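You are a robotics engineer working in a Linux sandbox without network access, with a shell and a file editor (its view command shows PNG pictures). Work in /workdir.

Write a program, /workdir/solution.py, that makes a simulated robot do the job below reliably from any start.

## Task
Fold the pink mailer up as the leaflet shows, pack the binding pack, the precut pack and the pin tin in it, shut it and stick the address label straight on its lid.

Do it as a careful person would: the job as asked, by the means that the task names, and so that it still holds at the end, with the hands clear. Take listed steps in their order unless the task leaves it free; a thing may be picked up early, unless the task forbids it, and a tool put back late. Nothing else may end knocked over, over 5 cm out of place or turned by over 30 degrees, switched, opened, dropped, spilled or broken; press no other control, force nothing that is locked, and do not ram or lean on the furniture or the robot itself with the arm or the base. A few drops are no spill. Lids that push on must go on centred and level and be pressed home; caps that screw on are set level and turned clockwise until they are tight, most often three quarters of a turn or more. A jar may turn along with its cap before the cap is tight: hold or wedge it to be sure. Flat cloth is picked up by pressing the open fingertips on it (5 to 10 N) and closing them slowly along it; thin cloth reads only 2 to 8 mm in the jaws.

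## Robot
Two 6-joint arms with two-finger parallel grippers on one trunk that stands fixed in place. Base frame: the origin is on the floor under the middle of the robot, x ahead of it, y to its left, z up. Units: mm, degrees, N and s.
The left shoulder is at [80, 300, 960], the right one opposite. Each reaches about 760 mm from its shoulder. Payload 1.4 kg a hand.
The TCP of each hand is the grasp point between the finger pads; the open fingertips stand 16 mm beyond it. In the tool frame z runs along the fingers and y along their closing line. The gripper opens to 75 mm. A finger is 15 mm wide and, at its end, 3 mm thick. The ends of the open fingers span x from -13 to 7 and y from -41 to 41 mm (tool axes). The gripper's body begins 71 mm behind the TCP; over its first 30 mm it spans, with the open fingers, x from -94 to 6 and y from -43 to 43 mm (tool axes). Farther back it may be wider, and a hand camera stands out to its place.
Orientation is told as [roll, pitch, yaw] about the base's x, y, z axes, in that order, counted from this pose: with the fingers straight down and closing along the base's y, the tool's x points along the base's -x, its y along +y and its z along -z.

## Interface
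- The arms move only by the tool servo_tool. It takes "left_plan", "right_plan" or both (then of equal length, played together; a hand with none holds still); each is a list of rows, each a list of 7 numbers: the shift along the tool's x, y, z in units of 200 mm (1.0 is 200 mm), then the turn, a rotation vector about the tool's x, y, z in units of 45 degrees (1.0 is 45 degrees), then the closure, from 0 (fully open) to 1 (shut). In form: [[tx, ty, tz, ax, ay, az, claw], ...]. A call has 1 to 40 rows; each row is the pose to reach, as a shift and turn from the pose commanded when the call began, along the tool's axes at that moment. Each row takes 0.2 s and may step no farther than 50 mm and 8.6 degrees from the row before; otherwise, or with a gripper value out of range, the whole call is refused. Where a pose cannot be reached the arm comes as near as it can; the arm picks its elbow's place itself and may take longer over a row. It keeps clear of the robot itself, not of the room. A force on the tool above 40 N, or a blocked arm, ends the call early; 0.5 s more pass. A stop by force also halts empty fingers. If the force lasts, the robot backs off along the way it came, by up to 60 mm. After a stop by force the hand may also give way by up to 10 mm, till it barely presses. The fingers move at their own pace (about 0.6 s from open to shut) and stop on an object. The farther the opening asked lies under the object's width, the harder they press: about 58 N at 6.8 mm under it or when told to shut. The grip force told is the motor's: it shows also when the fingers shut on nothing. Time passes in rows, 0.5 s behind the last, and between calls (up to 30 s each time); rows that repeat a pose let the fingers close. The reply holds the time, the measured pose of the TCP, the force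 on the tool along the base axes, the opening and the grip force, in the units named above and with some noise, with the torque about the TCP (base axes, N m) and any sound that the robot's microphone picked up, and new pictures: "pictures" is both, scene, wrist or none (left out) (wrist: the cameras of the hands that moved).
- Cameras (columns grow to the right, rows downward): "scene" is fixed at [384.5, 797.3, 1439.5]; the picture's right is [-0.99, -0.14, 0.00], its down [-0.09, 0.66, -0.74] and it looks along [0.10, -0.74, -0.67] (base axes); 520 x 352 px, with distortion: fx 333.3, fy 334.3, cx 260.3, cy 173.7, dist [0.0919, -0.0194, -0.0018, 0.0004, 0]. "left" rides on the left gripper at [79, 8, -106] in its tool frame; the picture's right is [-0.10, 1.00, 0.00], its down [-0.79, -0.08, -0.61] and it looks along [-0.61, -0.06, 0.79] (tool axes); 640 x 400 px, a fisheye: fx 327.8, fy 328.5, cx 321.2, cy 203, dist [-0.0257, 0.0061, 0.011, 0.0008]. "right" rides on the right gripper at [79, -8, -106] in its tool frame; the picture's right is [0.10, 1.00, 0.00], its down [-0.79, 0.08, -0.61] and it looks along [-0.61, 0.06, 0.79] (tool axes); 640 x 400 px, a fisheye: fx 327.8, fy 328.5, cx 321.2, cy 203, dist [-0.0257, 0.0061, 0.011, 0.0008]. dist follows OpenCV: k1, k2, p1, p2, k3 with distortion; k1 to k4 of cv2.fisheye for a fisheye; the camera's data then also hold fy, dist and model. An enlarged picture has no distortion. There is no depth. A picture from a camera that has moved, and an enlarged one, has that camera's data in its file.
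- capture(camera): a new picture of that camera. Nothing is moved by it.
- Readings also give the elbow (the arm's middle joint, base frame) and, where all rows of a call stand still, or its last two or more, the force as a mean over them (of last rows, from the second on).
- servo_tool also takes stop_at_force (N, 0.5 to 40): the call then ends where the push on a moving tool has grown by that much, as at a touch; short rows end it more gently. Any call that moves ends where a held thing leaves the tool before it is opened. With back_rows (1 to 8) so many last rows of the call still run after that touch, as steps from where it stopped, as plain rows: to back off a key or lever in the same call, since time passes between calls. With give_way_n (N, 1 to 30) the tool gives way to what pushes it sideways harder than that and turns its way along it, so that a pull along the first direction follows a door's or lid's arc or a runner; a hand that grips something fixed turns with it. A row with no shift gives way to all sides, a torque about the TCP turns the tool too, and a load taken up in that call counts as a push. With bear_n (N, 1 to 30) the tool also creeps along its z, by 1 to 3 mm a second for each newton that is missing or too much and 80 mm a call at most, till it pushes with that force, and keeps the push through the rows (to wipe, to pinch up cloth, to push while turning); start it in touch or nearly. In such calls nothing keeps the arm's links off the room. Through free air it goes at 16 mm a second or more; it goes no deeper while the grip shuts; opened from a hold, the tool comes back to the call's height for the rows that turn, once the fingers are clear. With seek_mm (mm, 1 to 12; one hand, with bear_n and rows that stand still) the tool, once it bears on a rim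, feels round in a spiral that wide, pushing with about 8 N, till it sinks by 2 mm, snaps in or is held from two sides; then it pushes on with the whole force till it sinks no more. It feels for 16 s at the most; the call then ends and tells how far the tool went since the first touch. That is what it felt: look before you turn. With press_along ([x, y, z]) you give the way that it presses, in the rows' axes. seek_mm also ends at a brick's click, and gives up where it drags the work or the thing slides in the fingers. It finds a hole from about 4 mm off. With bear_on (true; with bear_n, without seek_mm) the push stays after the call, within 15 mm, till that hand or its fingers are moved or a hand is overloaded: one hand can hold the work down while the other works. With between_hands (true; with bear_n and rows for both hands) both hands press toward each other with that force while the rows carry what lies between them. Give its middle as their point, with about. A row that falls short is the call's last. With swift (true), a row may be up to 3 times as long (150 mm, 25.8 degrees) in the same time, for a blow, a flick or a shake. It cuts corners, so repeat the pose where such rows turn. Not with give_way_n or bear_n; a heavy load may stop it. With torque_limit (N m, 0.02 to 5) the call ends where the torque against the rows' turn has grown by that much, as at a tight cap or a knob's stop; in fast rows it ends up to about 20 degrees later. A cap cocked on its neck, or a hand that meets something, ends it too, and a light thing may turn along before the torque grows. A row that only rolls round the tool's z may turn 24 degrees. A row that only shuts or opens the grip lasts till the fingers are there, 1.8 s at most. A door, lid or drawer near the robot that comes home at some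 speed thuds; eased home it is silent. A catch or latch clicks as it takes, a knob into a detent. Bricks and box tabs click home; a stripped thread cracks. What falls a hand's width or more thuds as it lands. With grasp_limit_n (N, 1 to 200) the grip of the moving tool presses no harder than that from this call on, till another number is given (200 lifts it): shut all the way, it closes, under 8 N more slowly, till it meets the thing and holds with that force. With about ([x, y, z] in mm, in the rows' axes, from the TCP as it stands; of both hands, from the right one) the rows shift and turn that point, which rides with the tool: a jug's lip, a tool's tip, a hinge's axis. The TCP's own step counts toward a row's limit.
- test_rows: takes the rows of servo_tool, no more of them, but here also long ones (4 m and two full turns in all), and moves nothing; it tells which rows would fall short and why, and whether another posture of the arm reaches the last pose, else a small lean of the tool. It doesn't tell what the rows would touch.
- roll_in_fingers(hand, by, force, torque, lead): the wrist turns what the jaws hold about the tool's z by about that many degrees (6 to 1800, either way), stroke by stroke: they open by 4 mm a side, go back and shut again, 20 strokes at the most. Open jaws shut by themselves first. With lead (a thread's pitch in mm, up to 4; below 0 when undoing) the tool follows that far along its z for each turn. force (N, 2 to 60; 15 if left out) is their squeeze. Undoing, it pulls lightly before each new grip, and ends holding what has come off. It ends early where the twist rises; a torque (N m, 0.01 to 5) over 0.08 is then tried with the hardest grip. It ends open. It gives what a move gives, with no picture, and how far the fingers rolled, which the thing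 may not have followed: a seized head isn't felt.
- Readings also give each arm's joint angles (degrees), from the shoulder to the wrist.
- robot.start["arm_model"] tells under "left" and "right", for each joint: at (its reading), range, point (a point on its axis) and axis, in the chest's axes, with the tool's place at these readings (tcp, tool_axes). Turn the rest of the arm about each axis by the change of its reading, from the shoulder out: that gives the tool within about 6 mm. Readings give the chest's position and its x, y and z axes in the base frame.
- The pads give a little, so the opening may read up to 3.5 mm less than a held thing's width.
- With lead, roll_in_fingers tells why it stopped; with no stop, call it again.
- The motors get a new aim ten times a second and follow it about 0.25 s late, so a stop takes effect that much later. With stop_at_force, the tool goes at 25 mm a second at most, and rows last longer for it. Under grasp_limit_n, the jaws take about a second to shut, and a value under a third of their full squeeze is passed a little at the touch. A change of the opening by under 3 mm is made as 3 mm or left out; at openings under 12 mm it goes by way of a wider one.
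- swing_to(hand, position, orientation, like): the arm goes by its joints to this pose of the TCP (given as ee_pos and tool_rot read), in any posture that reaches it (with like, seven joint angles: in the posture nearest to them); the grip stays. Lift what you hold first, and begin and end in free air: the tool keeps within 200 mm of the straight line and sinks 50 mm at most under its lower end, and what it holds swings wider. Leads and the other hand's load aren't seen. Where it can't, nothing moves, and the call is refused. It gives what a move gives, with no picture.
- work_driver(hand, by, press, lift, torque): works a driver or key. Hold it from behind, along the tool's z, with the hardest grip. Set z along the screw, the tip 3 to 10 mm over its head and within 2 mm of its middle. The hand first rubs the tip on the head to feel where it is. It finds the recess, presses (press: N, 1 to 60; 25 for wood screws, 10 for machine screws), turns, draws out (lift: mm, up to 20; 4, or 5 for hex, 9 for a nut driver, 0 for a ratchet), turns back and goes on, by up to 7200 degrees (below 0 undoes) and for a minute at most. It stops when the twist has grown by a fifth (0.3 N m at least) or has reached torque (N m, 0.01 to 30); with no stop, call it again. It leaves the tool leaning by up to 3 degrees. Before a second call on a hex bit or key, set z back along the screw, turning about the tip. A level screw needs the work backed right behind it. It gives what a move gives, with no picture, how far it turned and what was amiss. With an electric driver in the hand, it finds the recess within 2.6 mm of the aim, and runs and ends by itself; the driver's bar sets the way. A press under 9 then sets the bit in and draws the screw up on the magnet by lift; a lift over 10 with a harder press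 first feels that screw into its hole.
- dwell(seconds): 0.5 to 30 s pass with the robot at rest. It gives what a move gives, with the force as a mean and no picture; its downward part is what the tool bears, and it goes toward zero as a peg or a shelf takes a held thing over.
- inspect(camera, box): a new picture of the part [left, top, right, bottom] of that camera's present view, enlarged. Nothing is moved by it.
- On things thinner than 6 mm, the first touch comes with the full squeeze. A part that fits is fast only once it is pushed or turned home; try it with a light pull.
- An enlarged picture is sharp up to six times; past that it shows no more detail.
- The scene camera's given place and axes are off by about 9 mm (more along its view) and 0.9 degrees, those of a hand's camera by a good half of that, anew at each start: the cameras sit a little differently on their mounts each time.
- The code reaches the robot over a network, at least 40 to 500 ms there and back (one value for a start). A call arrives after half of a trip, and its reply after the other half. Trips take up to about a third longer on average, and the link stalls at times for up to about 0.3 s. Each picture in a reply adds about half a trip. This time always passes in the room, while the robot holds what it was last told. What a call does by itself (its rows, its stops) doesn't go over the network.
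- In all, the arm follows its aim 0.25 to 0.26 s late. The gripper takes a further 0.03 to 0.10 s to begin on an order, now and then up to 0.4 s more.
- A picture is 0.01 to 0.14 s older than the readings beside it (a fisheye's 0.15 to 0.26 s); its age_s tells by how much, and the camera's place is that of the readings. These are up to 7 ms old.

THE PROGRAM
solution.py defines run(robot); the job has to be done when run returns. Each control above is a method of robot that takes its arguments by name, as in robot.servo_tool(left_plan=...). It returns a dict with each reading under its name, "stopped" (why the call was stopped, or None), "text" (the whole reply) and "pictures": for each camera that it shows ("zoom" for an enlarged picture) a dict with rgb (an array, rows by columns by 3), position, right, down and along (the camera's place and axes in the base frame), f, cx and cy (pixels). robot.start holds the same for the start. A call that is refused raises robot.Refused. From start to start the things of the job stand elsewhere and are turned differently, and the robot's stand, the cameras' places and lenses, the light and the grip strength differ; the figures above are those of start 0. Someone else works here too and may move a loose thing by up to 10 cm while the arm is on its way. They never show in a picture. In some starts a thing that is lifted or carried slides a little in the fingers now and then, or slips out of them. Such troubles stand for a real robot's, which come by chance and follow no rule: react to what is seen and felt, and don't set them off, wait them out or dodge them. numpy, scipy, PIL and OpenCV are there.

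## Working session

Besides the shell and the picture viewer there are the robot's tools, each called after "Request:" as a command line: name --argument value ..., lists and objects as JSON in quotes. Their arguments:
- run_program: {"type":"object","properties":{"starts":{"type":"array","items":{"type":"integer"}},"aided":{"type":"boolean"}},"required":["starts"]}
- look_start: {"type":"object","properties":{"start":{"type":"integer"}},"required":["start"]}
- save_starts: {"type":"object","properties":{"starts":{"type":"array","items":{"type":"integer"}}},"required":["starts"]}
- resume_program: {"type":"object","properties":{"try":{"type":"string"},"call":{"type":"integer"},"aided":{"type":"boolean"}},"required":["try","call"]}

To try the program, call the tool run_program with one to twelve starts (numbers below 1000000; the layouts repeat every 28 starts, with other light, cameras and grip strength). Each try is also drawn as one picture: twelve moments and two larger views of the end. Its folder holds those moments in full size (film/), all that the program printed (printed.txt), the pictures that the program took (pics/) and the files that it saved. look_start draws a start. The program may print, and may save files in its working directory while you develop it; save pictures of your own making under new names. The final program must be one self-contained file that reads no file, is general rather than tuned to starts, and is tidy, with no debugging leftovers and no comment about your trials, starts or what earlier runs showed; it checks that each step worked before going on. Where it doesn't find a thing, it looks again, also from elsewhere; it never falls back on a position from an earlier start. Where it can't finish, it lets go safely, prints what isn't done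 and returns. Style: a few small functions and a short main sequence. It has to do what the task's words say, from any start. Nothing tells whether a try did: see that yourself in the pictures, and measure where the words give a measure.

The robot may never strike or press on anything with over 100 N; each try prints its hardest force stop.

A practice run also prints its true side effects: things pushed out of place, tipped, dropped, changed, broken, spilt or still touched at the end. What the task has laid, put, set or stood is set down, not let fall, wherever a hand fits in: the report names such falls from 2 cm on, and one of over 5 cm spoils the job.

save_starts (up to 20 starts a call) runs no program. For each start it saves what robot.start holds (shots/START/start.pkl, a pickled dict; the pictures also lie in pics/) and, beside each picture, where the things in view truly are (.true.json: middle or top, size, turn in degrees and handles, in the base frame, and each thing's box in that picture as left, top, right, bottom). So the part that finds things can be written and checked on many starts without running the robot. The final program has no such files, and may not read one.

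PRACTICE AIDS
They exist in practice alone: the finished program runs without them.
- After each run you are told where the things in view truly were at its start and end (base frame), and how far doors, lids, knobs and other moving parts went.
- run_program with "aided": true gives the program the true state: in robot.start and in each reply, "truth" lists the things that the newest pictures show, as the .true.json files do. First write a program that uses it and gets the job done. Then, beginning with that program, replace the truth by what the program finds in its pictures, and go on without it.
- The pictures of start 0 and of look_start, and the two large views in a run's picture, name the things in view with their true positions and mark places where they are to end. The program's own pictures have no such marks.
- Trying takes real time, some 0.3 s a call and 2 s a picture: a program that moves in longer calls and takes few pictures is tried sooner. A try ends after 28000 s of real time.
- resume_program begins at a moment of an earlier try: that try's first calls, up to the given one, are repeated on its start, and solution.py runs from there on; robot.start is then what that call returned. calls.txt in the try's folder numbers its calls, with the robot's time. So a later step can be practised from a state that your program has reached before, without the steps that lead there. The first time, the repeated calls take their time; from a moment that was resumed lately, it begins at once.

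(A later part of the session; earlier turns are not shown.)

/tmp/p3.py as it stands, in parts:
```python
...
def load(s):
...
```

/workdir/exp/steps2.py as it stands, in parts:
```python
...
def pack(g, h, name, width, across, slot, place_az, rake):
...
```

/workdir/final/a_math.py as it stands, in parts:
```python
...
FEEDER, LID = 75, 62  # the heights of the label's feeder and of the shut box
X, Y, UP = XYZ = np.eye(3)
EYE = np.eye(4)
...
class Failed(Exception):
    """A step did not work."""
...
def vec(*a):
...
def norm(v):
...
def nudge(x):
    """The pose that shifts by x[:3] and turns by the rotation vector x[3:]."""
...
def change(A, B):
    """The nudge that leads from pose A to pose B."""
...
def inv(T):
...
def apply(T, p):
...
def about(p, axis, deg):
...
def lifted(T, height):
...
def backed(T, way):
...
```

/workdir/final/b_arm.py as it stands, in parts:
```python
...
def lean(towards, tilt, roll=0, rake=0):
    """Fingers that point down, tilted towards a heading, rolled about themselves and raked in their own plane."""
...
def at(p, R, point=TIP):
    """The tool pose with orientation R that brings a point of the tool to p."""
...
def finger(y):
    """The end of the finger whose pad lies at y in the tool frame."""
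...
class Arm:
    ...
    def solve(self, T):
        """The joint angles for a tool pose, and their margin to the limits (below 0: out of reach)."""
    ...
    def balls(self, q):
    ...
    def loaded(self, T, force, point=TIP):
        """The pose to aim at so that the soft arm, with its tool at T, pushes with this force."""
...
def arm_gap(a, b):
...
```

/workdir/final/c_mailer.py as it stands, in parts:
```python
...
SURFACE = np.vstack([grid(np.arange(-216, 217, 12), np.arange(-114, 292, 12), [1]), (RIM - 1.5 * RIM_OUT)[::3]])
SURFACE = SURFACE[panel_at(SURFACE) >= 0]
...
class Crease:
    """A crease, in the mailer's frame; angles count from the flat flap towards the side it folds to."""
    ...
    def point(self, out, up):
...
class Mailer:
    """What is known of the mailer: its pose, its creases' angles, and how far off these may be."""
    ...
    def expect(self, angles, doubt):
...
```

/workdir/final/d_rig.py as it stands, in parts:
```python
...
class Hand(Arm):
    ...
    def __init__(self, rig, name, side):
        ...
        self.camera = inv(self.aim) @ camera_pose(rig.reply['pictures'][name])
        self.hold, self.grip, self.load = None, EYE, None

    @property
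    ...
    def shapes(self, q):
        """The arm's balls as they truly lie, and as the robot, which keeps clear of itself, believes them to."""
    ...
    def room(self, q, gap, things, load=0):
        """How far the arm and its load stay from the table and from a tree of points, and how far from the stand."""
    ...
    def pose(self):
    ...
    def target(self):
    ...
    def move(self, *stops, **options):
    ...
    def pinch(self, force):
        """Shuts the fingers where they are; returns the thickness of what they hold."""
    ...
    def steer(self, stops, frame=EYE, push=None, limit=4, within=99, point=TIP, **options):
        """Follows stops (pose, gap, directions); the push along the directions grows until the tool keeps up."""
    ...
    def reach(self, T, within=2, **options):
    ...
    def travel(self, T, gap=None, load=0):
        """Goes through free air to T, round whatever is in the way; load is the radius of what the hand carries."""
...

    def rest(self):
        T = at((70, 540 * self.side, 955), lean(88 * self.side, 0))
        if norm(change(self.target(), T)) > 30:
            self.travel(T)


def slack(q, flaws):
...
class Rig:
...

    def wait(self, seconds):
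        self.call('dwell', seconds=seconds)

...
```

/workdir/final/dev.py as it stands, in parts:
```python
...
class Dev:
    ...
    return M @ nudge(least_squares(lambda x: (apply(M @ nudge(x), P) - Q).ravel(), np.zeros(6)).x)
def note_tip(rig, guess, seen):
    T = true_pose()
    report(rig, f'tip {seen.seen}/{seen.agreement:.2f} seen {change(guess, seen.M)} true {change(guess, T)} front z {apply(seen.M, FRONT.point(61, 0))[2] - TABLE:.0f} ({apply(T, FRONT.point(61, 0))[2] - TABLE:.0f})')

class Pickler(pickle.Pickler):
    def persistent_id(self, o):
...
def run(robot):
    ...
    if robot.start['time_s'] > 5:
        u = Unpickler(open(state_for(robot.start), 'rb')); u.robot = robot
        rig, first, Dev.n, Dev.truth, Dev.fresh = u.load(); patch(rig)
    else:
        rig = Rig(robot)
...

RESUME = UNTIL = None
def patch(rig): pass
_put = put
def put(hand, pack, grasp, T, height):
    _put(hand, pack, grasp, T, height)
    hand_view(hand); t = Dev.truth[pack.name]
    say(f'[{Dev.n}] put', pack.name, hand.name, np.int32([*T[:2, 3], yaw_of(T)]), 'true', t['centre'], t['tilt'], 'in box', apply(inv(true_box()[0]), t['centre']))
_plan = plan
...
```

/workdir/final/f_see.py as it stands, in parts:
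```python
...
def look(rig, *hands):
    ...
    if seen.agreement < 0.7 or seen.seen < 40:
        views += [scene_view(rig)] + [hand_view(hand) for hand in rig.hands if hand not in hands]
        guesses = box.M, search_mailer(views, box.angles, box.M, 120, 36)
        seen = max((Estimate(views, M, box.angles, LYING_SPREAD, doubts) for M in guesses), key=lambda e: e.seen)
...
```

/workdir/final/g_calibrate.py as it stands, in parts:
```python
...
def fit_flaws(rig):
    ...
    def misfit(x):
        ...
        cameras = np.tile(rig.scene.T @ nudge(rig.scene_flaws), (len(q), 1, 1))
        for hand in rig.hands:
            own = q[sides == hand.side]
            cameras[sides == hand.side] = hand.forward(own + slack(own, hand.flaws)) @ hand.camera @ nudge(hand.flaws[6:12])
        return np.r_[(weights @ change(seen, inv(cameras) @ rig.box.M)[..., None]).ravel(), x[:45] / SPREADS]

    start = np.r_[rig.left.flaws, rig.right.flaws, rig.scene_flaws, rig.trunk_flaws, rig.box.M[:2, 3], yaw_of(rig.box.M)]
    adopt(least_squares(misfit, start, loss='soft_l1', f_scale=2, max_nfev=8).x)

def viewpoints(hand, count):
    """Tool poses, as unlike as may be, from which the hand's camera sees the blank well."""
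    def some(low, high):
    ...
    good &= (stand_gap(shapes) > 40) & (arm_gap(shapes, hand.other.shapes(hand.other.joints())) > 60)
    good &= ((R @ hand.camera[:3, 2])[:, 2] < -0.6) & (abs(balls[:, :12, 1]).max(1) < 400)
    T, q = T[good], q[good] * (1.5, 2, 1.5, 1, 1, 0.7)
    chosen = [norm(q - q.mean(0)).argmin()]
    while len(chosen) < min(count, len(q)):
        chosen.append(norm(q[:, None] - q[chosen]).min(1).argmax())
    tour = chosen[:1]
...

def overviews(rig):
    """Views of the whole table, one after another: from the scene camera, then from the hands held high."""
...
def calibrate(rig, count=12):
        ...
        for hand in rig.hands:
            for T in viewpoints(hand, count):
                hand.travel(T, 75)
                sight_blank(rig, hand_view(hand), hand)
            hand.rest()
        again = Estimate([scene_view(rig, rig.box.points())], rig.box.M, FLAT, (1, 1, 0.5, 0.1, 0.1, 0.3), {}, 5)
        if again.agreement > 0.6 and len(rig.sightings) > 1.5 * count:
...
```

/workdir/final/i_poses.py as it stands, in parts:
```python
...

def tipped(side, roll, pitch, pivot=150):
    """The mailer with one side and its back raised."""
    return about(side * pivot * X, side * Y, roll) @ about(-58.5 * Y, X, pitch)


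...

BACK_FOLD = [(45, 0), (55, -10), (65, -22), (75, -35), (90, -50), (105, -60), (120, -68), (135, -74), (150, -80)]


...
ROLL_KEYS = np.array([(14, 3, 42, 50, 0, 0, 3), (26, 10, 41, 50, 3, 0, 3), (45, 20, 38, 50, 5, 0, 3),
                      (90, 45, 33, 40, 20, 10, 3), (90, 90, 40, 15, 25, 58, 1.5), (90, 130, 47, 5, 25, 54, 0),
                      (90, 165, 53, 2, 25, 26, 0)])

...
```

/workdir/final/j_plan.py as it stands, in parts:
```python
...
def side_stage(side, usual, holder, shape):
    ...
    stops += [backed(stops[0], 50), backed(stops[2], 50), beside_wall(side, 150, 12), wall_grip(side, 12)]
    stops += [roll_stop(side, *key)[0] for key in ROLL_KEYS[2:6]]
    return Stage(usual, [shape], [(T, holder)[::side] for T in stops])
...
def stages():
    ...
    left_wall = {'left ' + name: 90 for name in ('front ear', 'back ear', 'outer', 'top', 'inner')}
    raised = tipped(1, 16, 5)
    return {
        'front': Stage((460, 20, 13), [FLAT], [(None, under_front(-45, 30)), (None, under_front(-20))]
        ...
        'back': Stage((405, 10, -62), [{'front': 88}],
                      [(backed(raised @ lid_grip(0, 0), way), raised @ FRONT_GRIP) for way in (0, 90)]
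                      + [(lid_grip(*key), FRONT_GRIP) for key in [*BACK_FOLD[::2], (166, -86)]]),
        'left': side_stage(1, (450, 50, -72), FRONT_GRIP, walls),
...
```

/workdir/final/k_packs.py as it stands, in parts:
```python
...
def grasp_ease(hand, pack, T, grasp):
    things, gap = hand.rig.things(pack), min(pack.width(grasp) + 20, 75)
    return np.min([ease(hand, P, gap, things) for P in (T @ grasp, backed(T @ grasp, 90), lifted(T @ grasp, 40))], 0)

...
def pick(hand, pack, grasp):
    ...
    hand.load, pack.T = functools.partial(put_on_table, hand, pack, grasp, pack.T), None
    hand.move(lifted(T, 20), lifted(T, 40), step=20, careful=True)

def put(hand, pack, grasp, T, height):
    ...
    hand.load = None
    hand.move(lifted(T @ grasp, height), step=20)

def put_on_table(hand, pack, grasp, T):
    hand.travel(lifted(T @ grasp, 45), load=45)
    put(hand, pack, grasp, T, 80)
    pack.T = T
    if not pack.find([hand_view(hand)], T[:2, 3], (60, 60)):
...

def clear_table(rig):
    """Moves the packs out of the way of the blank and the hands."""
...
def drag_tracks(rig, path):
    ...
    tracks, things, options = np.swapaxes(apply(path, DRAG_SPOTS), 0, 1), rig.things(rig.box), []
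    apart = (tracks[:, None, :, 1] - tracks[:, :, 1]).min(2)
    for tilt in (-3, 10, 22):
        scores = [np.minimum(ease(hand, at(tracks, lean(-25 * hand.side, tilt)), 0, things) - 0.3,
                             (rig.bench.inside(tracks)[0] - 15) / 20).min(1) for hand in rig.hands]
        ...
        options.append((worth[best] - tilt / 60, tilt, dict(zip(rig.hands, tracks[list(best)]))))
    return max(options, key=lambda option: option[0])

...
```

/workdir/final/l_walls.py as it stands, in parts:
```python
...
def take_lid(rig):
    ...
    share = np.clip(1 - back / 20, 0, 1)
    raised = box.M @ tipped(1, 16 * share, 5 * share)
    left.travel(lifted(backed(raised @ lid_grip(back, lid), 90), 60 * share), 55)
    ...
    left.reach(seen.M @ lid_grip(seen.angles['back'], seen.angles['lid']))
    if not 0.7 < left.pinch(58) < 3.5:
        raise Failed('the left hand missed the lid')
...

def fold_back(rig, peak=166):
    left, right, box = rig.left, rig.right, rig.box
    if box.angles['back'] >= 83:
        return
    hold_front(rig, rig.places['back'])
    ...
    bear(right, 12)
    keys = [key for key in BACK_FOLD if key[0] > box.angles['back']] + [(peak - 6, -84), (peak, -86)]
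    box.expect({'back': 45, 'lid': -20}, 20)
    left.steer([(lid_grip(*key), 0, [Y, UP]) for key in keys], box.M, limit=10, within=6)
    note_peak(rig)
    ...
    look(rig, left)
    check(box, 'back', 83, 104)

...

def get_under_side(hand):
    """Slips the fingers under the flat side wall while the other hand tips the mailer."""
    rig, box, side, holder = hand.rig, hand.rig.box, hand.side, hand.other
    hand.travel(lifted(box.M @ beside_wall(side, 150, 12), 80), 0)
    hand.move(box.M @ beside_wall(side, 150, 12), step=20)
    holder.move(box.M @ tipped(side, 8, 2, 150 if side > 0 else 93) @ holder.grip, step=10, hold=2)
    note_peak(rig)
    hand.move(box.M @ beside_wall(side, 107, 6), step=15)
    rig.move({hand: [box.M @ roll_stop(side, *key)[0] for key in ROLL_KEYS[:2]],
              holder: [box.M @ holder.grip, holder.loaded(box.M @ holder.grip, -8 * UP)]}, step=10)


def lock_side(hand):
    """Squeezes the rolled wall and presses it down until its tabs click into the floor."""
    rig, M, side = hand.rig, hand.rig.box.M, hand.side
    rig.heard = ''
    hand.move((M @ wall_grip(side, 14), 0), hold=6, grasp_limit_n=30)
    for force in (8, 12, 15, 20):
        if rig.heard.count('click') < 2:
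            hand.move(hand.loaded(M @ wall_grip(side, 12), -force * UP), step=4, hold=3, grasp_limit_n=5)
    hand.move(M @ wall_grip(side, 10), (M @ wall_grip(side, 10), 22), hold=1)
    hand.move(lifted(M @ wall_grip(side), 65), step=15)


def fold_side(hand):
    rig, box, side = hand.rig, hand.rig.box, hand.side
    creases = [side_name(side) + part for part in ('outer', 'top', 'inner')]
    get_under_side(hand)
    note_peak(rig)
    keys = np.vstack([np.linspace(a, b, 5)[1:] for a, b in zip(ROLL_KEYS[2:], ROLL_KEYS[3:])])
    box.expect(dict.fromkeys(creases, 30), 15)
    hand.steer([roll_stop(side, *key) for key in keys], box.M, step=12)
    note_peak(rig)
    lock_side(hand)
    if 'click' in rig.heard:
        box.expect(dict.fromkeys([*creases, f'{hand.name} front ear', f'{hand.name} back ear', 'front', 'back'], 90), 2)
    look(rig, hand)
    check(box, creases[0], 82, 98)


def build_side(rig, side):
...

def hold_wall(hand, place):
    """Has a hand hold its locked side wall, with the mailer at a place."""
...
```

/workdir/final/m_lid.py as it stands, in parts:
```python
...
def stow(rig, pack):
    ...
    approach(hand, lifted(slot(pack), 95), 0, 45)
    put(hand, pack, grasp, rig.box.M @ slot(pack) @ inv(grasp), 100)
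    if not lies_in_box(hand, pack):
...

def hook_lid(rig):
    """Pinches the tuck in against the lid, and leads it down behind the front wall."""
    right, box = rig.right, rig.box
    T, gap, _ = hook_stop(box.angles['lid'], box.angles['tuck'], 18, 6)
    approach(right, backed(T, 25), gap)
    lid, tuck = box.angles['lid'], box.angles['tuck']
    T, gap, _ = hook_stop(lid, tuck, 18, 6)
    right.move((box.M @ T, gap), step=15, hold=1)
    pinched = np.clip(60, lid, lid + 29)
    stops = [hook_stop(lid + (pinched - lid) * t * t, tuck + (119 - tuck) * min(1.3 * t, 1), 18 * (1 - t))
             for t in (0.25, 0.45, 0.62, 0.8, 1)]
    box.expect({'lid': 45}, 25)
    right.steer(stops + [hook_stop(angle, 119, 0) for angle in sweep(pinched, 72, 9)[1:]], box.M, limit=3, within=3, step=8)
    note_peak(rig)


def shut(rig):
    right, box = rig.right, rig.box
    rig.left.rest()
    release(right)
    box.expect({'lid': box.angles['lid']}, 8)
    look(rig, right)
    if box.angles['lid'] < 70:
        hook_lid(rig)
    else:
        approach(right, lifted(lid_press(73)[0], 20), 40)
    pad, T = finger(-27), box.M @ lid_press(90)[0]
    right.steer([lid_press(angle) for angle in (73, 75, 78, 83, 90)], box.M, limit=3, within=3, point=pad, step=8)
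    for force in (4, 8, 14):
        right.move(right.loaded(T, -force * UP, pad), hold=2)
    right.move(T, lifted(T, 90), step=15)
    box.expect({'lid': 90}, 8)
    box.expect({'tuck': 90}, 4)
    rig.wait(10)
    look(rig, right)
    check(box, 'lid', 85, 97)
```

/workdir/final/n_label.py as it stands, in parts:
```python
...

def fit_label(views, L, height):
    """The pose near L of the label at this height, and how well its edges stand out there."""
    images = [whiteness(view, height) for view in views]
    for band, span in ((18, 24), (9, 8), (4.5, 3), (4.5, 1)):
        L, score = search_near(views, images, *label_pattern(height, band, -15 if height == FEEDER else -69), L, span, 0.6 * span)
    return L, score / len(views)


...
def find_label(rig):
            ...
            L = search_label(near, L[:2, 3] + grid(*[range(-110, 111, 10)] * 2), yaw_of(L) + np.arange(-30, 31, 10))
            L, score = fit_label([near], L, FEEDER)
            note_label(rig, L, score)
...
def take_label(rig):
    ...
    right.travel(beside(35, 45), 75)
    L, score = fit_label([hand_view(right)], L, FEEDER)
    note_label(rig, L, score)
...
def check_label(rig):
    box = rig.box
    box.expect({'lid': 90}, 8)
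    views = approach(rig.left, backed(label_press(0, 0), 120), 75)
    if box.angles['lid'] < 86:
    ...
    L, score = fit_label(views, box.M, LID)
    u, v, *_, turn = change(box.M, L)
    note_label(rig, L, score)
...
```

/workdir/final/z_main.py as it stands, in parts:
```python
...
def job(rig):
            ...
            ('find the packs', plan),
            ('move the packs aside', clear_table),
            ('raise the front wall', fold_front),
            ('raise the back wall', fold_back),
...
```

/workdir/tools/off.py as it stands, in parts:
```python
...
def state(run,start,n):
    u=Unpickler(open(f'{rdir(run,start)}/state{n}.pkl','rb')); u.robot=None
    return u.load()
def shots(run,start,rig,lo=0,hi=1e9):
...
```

```bash
cd /workdir && cp -r final /tmp/final_068 && python3 - <<'E'
exec(open('tools/ed.py').read())
# --- glance
edit('d_rig.py',"""    def rest(self):
        T = at((70, 540 * self.side, 955), lean(88 * self.side, 0))
        if norm(change(self.target(), T)) > 30:
            self.travel(T)
""","""    def rests(self):
        return norm(change(self.target(), self.home)) < 30

    def rest(self):
        if not self.rests():
            self.travel(self.home)
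""","""        self.hold, self.grip, self.load = None, EYE, None
""","""        self.home = at((70, 540 * side, 955), lean(88 * side, 0))
        self.hold, self.grip, self.load = None, EYE, None
""","""    def wait(self, seconds):
""","""    def rest(self):
        for hand in self.hands:
            hand.rest()

    def wait(self, seconds):
""")
edit('f_see.py',"""        views += [scene_view(rig)] + [hand_view(hand) for hand in rig.hands if hand not in hands]
""","""        views += [scene_view(rig)] + [hand_view(hand) for hand in rig.hands if hand not in hands and not hand.rests()]
        if seen.agreement < 0.55 or seen.seen < 40:
            views += [view for hand in rig.hands if hand.rests() for view in glances(hand, 1)]
""")
edit('g_calibrate.py',"""    good &= ((R @ hand.camera[:3, 2])[:, 2] < -0.6) & (abs(balls[:, :12, 1]).max(1) < 400)
    T, q = T[good], q[good] * (1.5, 2, 1.5, 1, 1, 0.7)
    chosen = [norm(q - q.mean(0)).argmin()]
""","""    good &= ((R @ hand.camera[:3, 2])[:, 2] < -0.6) & (abs(balls[:, :12, 1]).max(1) < 400)
    good &= hand.room(q, 75, cKDTree(hand.rig.box.points()))[1] > 50
    T, q = T[good], q[good] * (1.5, 2, 1.5, 1, 1, 0.7)
    chosen = [norm(q - q.mean(0)).argmin()] if good.any() else []
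""","from which the hand's camera sees the blank well","from which the hand's camera sees the mailer well",
"""def overviews(rig):""","""def glances(hand, count):
    \"\"\"Views of the mailer from a free hand, one after another; then the hand goes to its rest.\"\"\"
    for T in viewpoints(hand, count):
        hand.travel(T, 75)
        yield hand_view(hand)
    hand.rest()


def overviews(rig):""","""        for hand in rig.hands:
            hand.rest()
        rig.box = Mailer(find_mailer(rig, FLAT, 0.75))
        rig.sightings = []
        for hand in rig.hands:
            hand.rest()
""","""        rig.rest()
        rig.box, rig.sightings = Mailer(find_mailer(rig, FLAT, 0.75)), []
        rig.rest()
""","""            for T in viewpoints(hand, count):
                hand.travel(T, 75)
                sight_blank(rig, hand_view(hand), hand)
            hand.rest()
""","""            for view in glances(hand, count):
                sight_blank(rig, view, hand)
""")
# --- poses
edit('i_poses.py',"""(90, 45, 33, 40, 20, 10, 3), (90, 90, 40, 15, 25, 58, 1.5), (90, 130, 47, 5, 25, 54, 0),
                      (90, 165, 53, 2, 25, 26, 0)])""","""(90, 45, 33, 36, 20, 10, 3), (90, 62, 35, 20, 24, 62, 2), (90, 90, 40, 15, 25, 60, 1.5),
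                      (90, 130, 47, 5, 25, 54, 0), (90, 165, 53, 2, 25, 26, 0)])""",
"""def tipped(side, roll, pitch, pivot=150):
    \"\"\"The mailer with one side and its back raised.\"\"\"
    return about(side * pivot * X, side * Y, roll) @ about(-58.5 * Y, X, pitch)
""","""def wall_press(side):
    return at(Crease(side_name(side) + 'outer', -12, {}).point(-1.5, 63), aimed(side, 0, 18, 90, 25))


def tipped(side, roll, pitch, pivot=150):
    \"\"\"The mailer with one side and its back raised.\"\"\"
    return about(side * pivot * X, side * Y, roll) @ about(-58.5 * Y, X, pitch)


def hanging(share):
    \"\"\"The blank as the hand on its front wall tips it, and as it then hangs, since that wall's crease gives.\"\"\"
    held = tipped(1, 16 * share, 5 * share)
    return held, held @ nudge(share * vec(0, 0, -7.5, -5, 0, 0))
""","""BACK_FOLD = [(45, 0), (55, -10), (65, -22), (75, -35), (90, -50), (105, -60), (120, -68), (135, -74), (150, -80)]
""","""BACK_FOLD = [(45, 0), (55, -10), (65, -22), (75, -35), (90, -50), (105, -60), (120, -68), (135, -74), (150, -80), (162, -84),
             (171, -88)]
""")
edit('j_plan.py',"ROLL_KEYS[2:6]","ROLL_KEYS[2:7]","    raised = tipped(1, 16, 5)\n","    held, raised = hanging(1)\n",
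"""[(backed(raised @ lid_grip(0, 0), way), raised @ FRONT_GRIP) for way in (0, 90)]
                      + [(lid_grip(*key), FRONT_GRIP) for key in [*BACK_FOLD[::2], (166, -86)]]),""","""[(backed(raised @ lid_grip(0, 0), way), held @ FRONT_GRIP) for way in (0, 90)]
                      + [(lid_grip(*key), FRONT_GRIP) for key in BACK_FOLD[::2]]),""")
# --- packs
edit('k_packs.py',"""    return np.min([ease(hand, P, gap, things) for P in (T @ grasp, backed(T @ grasp, 90), lifted(T @ grasp, 40))], 0)""",
"""    return np.min([ease(hand, backed(T @ grasp, way), gap, things) for way in (0, 90)], 0)""",
"hand.move(lifted(T, 20), lifted(T, 40), step=20, careful=True)","hand.move(backed(T, 25), backed(T, 55), step=20, careful=True)",
"""def put(hand, pack, grasp, T, height):
    width = pack.width(grasp)
    hand.reach(lifted(T @ grasp, 25), 3, careful=True)
""","""def put(hand, pack, grasp, T, off):
    \"\"\"Sets the pack down at T; off gives the poses on the way there and back.\"\"\"
    width = pack.width(grasp)
    hand.reach(off(T @ grasp, 25), 3, careful=True)
""","hand.move(lifted(T @ grasp, height), step=20)","hand.move(off(T @ grasp, 100), step=20)",
"""    hand.travel(lifted(T @ grasp, 45), load=45)
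    put(hand, pack, grasp, T, 80)
""","""    hand.travel(backed(T @ grasp, 55), load=45)
    put(hand, pack, grasp, T, backed)
""")
cut('k_packs.py',"def clear_table(rig):","\n\n# ---","""def move_aside(rig, pack):
    \"\"\"Moves a pack out of the way of the blank and the hands.\"\"\"
    spaces = [STAGES[name].space(rig, M) for name, M in rig.places.items()]
    swept = apply(drag_path(rig, rig.places['front'], ()), SURFACE[::3]).reshape(-1, 3)
    park(rig, pack, np.vstack([*spaces, swept]))
""")
cut('k_packs.py',"        scores = [np.minimum(ease(hand, at(tracks","    return max(options","""        poses = [at(tracks, lean(-25 * hand.side, tilt)) for hand in rig.hands]
        scores = [np.minimum(ease(hand, T, 0, things) - 0.3, (rig.bench.inside(tracks)[0] - 15) / 20).min(1)
                  for hand, T in zip(rig.hands, poses)]
        worth = np.minimum(np.minimum(np.minimum.outer(*scores), (apart - 110) / 30), 1)
        pairs = np.unravel_index(np.argsort(-worth - span / 500, None)[:60], worth.shape)
        gaps = arm_gap(*(hand.shapes(hand.solve(T[k])[0]) for hand, T, k in zip(rig.hands, poses, pairs))).min(1)
        worth = np.minimum(worth[pairs], gaps / 25)
        best = (worth + span[pairs] / 500).argmax()
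        options.append((worth[best] - tilt / 60, tilt, {hand: tracks[k[best]] for hand, k in zip(rig.hands, pairs)}))
""")
edit('k_packs.py',"    apart = (tracks[:, None, :, 1] - tracks[:, :, 1]).min(2)\n","    apart, span = (tracks[:, None, :, 1] - tracks[:, :, 1]).min(2), norm(DRAG_SPOTS[:, None] - DRAG_SPOTS)\n")
# --- back wall
cut('l_walls.py',"    raised = box.M @ tipped(1, 16 * share, 5 * share)","    if not 0.7 < left.pinch(58)","""    held, raised = box.M @ hanging(share)
    left.travel(lifted(backed(raised @ lid_grip(back, lid), 90), 60 * share), 55)
    right.move(held @ right.grip, step=10, hold=2)
    left.reach(backed(raised @ lid_grip(back, lid), 90), 3)
    note_tip(rig, raised, None)
    left.reach(raised @ lid_grip(back, lid))
""")
edit('l_walls.py',"""def fold_back(rig, peak=166):
    left, right, box = rig.left, rig.right, rig.box
    if box.angles['back'] >= 83:
""","""def fold_back(rig):
    left, right, box = rig.left, rig.right, rig.box
    if box.angles['back'] >= 85:
""","""    keys = [key for key in BACK_FOLD if key[0] > box.angles['back']] + [(peak - 6, -84), (peak, -86)]
""","""    keys = [key for key in BACK_FOLD if key[0] > box.angles['back']]
""","for key in keys], box.M, limit=10, within=6)","for key in keys], box.M, limit=13, within=5)","check(box, 'back', 83, 104)","check(box, 'back', 85, 104)")
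cut('l_walls.py',"def get_under_side(hand):","def hold_wall(hand, place):",'''def get_under_side(hand):
    """Slips the fingers under the flat side wall while the other hand tips the mailer; returns the keys that follow."""
    rig, box, side, holder = hand.rig, hand.rig.box, hand.side, hand.other
    hand.travel(lifted(box.M @ beside_wall(side, 150, 12), 80), 0)
    hand.move(box.M @ beside_wall(side, 150, 12), step=20)
    holder.move(box.M @ tipped(side, 8, 2, 150 if side > 0 else 93) @ holder.grip, step=10, hold=2)
    hand.move(box.M @ beside_wall(side, 107, 6), step=15)
    rig.move({hand: [box.M @ roll_stop(side, *key)[0] for key in ROLL_KEYS[:2]],
              holder: [box.M @ holder.grip, holder.loaded(box.M @ holder.grip, -8 * UP)]}, step=10)
    return ROLL_KEYS[2:]


def get_over_side(hand, outer, inner):
    """Brings the open fingers over a side wall that has sprung back half way; returns the keys that follow."""
    first = (outer, inner - 20, 40, min(105 - outer, 50), 25, 60, 1.5)
    T, gap, _ = roll_stop(hand.side, *first)
    hand.travel(backed(hand.rig.box.M @ T, 70), gap)
    hand.move(hand.rig.box.M @ T, step=15)
    return np.vstack([first, ROLL_KEYS[ROLL_KEYS[:, 1] > np.clip(inner + 40, 80, 160)]])


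def lock_side(hand):
    """Squeezes the rolled wall and draws it down until its tabs click into the floor."""
    rig, M, side = hand.rig, hand.rig.box.M, hand.side
    hand.move((M @ wall_grip(side, 14), 0), hold=6, grasp_limit_n=30)
    for force in (8, 12, 15):
        if 'click' not in rig.heard:
            hand.move(hand.loaded(M @ wall_grip(side, 12), -force * UP), step=4, hold=3, grasp_limit_n=5)
    hand.move(M @ wall_grip(side, 10), (M @ wall_grip(side, 10), 22), hold=1)
    hand.move(lifted(M @ wall_grip(side), 65), step=15)


def fold_side(hand):
    rig, box, side = hand.rig, hand.rig.box, hand.side
    creases = [side_name(side) + part for part in ('outer', 'top', 'inner')]
    outer, top, inner = map(box.angles.get, creases)
    keys = get_under_side(hand) if outer < 25 else get_over_side(hand, outer, top + inner)
    note_peak(rig)
    stops = [roll_stop(side, *key) for a, b in zip(keys, keys[1:]) for key in np.linspace(a, b, 5)[1:]]
    box.expect(dict(zip(creases, (52, 45, 45))), 15)
    rig.heard = ''
    hand.steer(stops, box.M, step=12)
    note_peak(rig)
    if norm(change(hand.pose(), box.M @ stops[-1][0])[:3]) > 22:
        raise Failed(f'the {hand.name} wall did not roll over')
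    lock_side(hand)
    if 'click' not in rig.heard:
        look(rig, hand)
        check(box, creases[0], 80, 100)


def bear_on_wall(hand, force):
    """Presses on the top of a side wall; returns the poses that lead off it."""
    T = hand.rig.box.M @ wall_press(hand.side)
    hand.travel(backed(T, 45), 2)
    hand.reach(lifted(T, 6), 1.5)
    hand.move(T, hand.loaded(T, -force * UP), step=6, hold=3)
    return [T, backed(T, 45)]


def build_side(rig, side):
    """Folds one side's ears in and rolls its wall over them, while the other hand holds the mailer."""
    hand, box, name = rig.hand(side), rig.box, side_name(side)
    if side > 0:
        hold_front(rig, rig.places['left'])
    else:
        hold_wall(rig.left, rig.places['right'])
    bear(hand.other, 8)
    look(rig, hand)
    if box.angles[name + 'outer'] < 75:
        fold_ear(hand, 'front')
        fold_ear(hand, 'back')
        fold_side(hand)
    box.expect(dict.fromkeys(['front', 'back', *(name + part for part in ('outer', 'top', 'inner', 'front ear', 'back ear'))], 90), 2)
    for force in (18, 28):
        if 'click' not in rig.heard:
            hand.move(*bear_on_wall(hand, force), step=10)
    look(rig, hand)
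    check(box, name + 'outer', 82, 98)
    if 'click' not in rig.heard:
        raise Failed(f'the {name}wall did not click home')


''')
# --- lid
edit('m_lid.py',"put(hand, pack, grasp, rig.box.M @ slot(pack) @ inv(grasp), 100)","put(hand, pack, grasp, rig.box.M @ slot(pack) @ inv(grasp), lifted)")
cut('m_lid.py',"def hook_lid(rig):",None,'''def hook_lid(rig):
    """Pinches the tuck in against the lid, and leads it down behind the front wall."""
    left, right, box = rig.left, rig.right, rig.box
    off = bear_on_wall(left, 15) if box.angles['lid'] > 25 else ()
    T, gap, _ = hook_stop(box.angles['lid'], box.angles['tuck'], 18, 6)
    approach(right, backed(T, 25), gap)
    lid, tuck = box.angles['lid'], box.angles['tuck']
    T, gap, _ = hook_stop(lid, tuck, 18, 6)
    right.move((box.M @ T, gap), step=15, hold=1)
    pinched = np.clip(52, lid, lid + 22)
    stops = [hook_stop(lid + (pinched - lid) * t * t, tuck + (119 - tuck) * min(1.3 * t, 1), 18 - 22 * t)
             for t in (0.25, 0.45, 0.62, 0.8, 1)]
    stops += [hook_stop(angle, 119, np.interp(angle, (40, 65), (-4, 0))) for angle in sweep(pinched, 72, 9)[1:]]
    box.expect({'lid': 45}, 25)
    right.steer(stops, box.M, limit=3, within=3, step=8)
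    note_peak(rig)
    if off:
        left.move(*off, step=10)


def shut(rig):
    right, box = rig.right, rig.box
    rig.left.rest()
    release(right)
    box.expect({'lid': box.angles['lid']}, 8)
    look(rig, right)
    if box.angles['lid'] < 70:
        hook_lid(rig)
    else:
        approach(right, lifted(lid_press(73)[0], 20), 40)
    pad, T = finger(-27), box.M @ lid_press(90)[0]
    right.steer([lid_press(angle) for angle in (73, 75, 78, 83, 90)], box.M, limit=3, within=3, point=pad, step=8)
    for force in (4, 8, 14):
        right.move(right.loaded(T, -force * UP, pad), hold=2)
    right.move(T, lifted(T, 90), step=15)
    box.expect({'lid': 90, 'tuck': 90}, 4)
    rig.wait(10)
    if not is_shut(rig):
        raise Failed(f"the lid stands at {box.angles['lid']:.0f} degrees")


def is_shut(rig):
    rig.rest()
    rig.box.expect({'lid': rig.box.angles['lid']}, 8)
    look(rig)
    return 86 < rig.box.angles['lid'] < 96
''')
# --- label
edit('n_label.py',"""def fit_label(views, L, height):
    \"\"\"The pose near L of the label at this height, and how well its edges stand out there.\"\"\"
    images = [whiteness(view, height) for view in views]
    for band, span in ((18, 24), (9, 8), (4.5, 3), (4.5, 1)):
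        L, score = search_near(views, images, *label_pattern(height, band, -15 if height == FEEDER else -69), L, span, 0.6 * span)
    return L, score / len(views)
""","""def fit_label(view, L, height):
    \"\"\"The pose near L of the label at this height, and how well its edges stand out there.\"\"\"
    image, front = whiteness(view, height), -15 if height == FEEDER else -69
    for band, span in ((18, 24), (9, 8), (4.5, 3), (4.5, 1)):
        L, score = search_near([view], [image], *label_pattern(height, band, front), L, span, 0.6 * span)
    return L, score
""","fit_label([near], L, FEEDER)","fit_label(near, L, FEEDER)","fit_label([hand_view(right)], L, FEEDER)","fit_label(hand_view(right), L, FEEDER)",
"""    for hand in rig.hands:
        hand.rest()
    if fit_label(look(rig), box.M, LID)[1] > 0.4:
""","""    rig.rest()
    if fit_label(look(rig)[0], box.M, LID)[1] > 0.4:
""")
cut('n_label.py',"    box.expect({'lid': 90}, 8)\n    views = approach","    u, v, *_, turn","""    if not is_shut(rig):
        shut(rig)
    L, score = fit_label(scene_view(rig, box.points()), box.M, LID)
""")
edit('z_main.py',"            ('move the packs aside', clear_table),\n","            *[(f'move the {pack.name} aside', move_aside, pack) for pack in rig.packs],\n")
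edit('dev.py',"""        u = Unpickler(open(state_for(robot.start), 'rb')); u.robot = robot
        rig, first, Dev.n, Dev.truth, Dev.fresh = u.load(); patch(rig)
""","""        f = state_for(robot.start); u = Unpickler(open(f, 'rb')); u.robot = robot
        rig, first, Dev.n, Dev.truth, Dev.fresh = u.load()
        if int(f.split('/')[-2][:3]) <= 68 and first > 2: first += 2
        upgrade(rig); patch(rig)
""","def patch(rig): pass\n","""def patch(rig): pass
def upgrade(rig):
    for h in rig.hands: h.home = at((70, 540 * h.side, 955), lean(88 * h.side, 0))
""","""def note_tip(rig, guess, seen):
    T = true_pose()
""","""def note_tip(rig, guess, seen):
    if seen is None:
        hand_view(rig.left); scene_view(rig); return report(rig, f'hang {change(guess, true_pose())}')
    T = true_pose()
""")
E
sed -i 's/^    return u.load()/    s=u.load(); upgrade(s[0]); return s/' tools/off.py
tools/b.sh exp/f0.py
cat runs/068_start20/calls.txt | sed -n '390,394p'; cat runs/068_start20/states.txt | cut -c1-30
```

```text
390 715.9 s inspect
391 717.1 s servo_tool
392 717.2 s capture
393 723.2 s servo_tool
394 724.8 s servo_tool
110 208.8 68.0 552.6 969.7 58.
141 279.0 80.7 548.5 976.2 60.
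201 387.6 310.1 416.9 844.4 59
317 588.8 81.5 549.4 976.1 413
392 717.1 419.3 202.7 912.4 37
474 874.4 407.1 115.8 847.7 41
568 1050.7 454.4 93.0 784.7 41
607 1120.8 79.5 550.2 975.5 41
638 1171.0 420.7 -52.1 869.7 5
666 1211.9 397.4 38.8 865.1 58
```

```bash
cd /workdir && ls && cat tools/b.sh && cat exp/f0.py && wc -l final/*.py
```

```text
__pycache__
calib1.pkl
calib2.pkl
edges.pkl
exp
final
out.txt
pics
runs
shots
solution.py
spheres.pkl
src
start0
tools
view
#!/bin/bash
# dev build: final parts + harness + overrides
cd /workdir; cat final/[a-z]_*.py final/dev.py "$@" > solution.py; python3 -m pyflakes solution.py 2>/dev/null | head; python3 -c "import solution"

   127 final/a_math.py
   110 final/b_arm.py
   116 final/c_mailer.py
   226 final/d_rig.py
   134 final/dev.py
    93 final/e_view.py
   188 final/f_see.py
   115 final/g_calibrate.py
   151 final/h_bench.py
   143 final/i_poses.py
   103 final/j_plan.py
   188 final/k_packs.py
   328 final/l_walls.py
   144 final/m_lid.py
   131 final/n_label.py
    69 final/z_main.py
  2366 total
```

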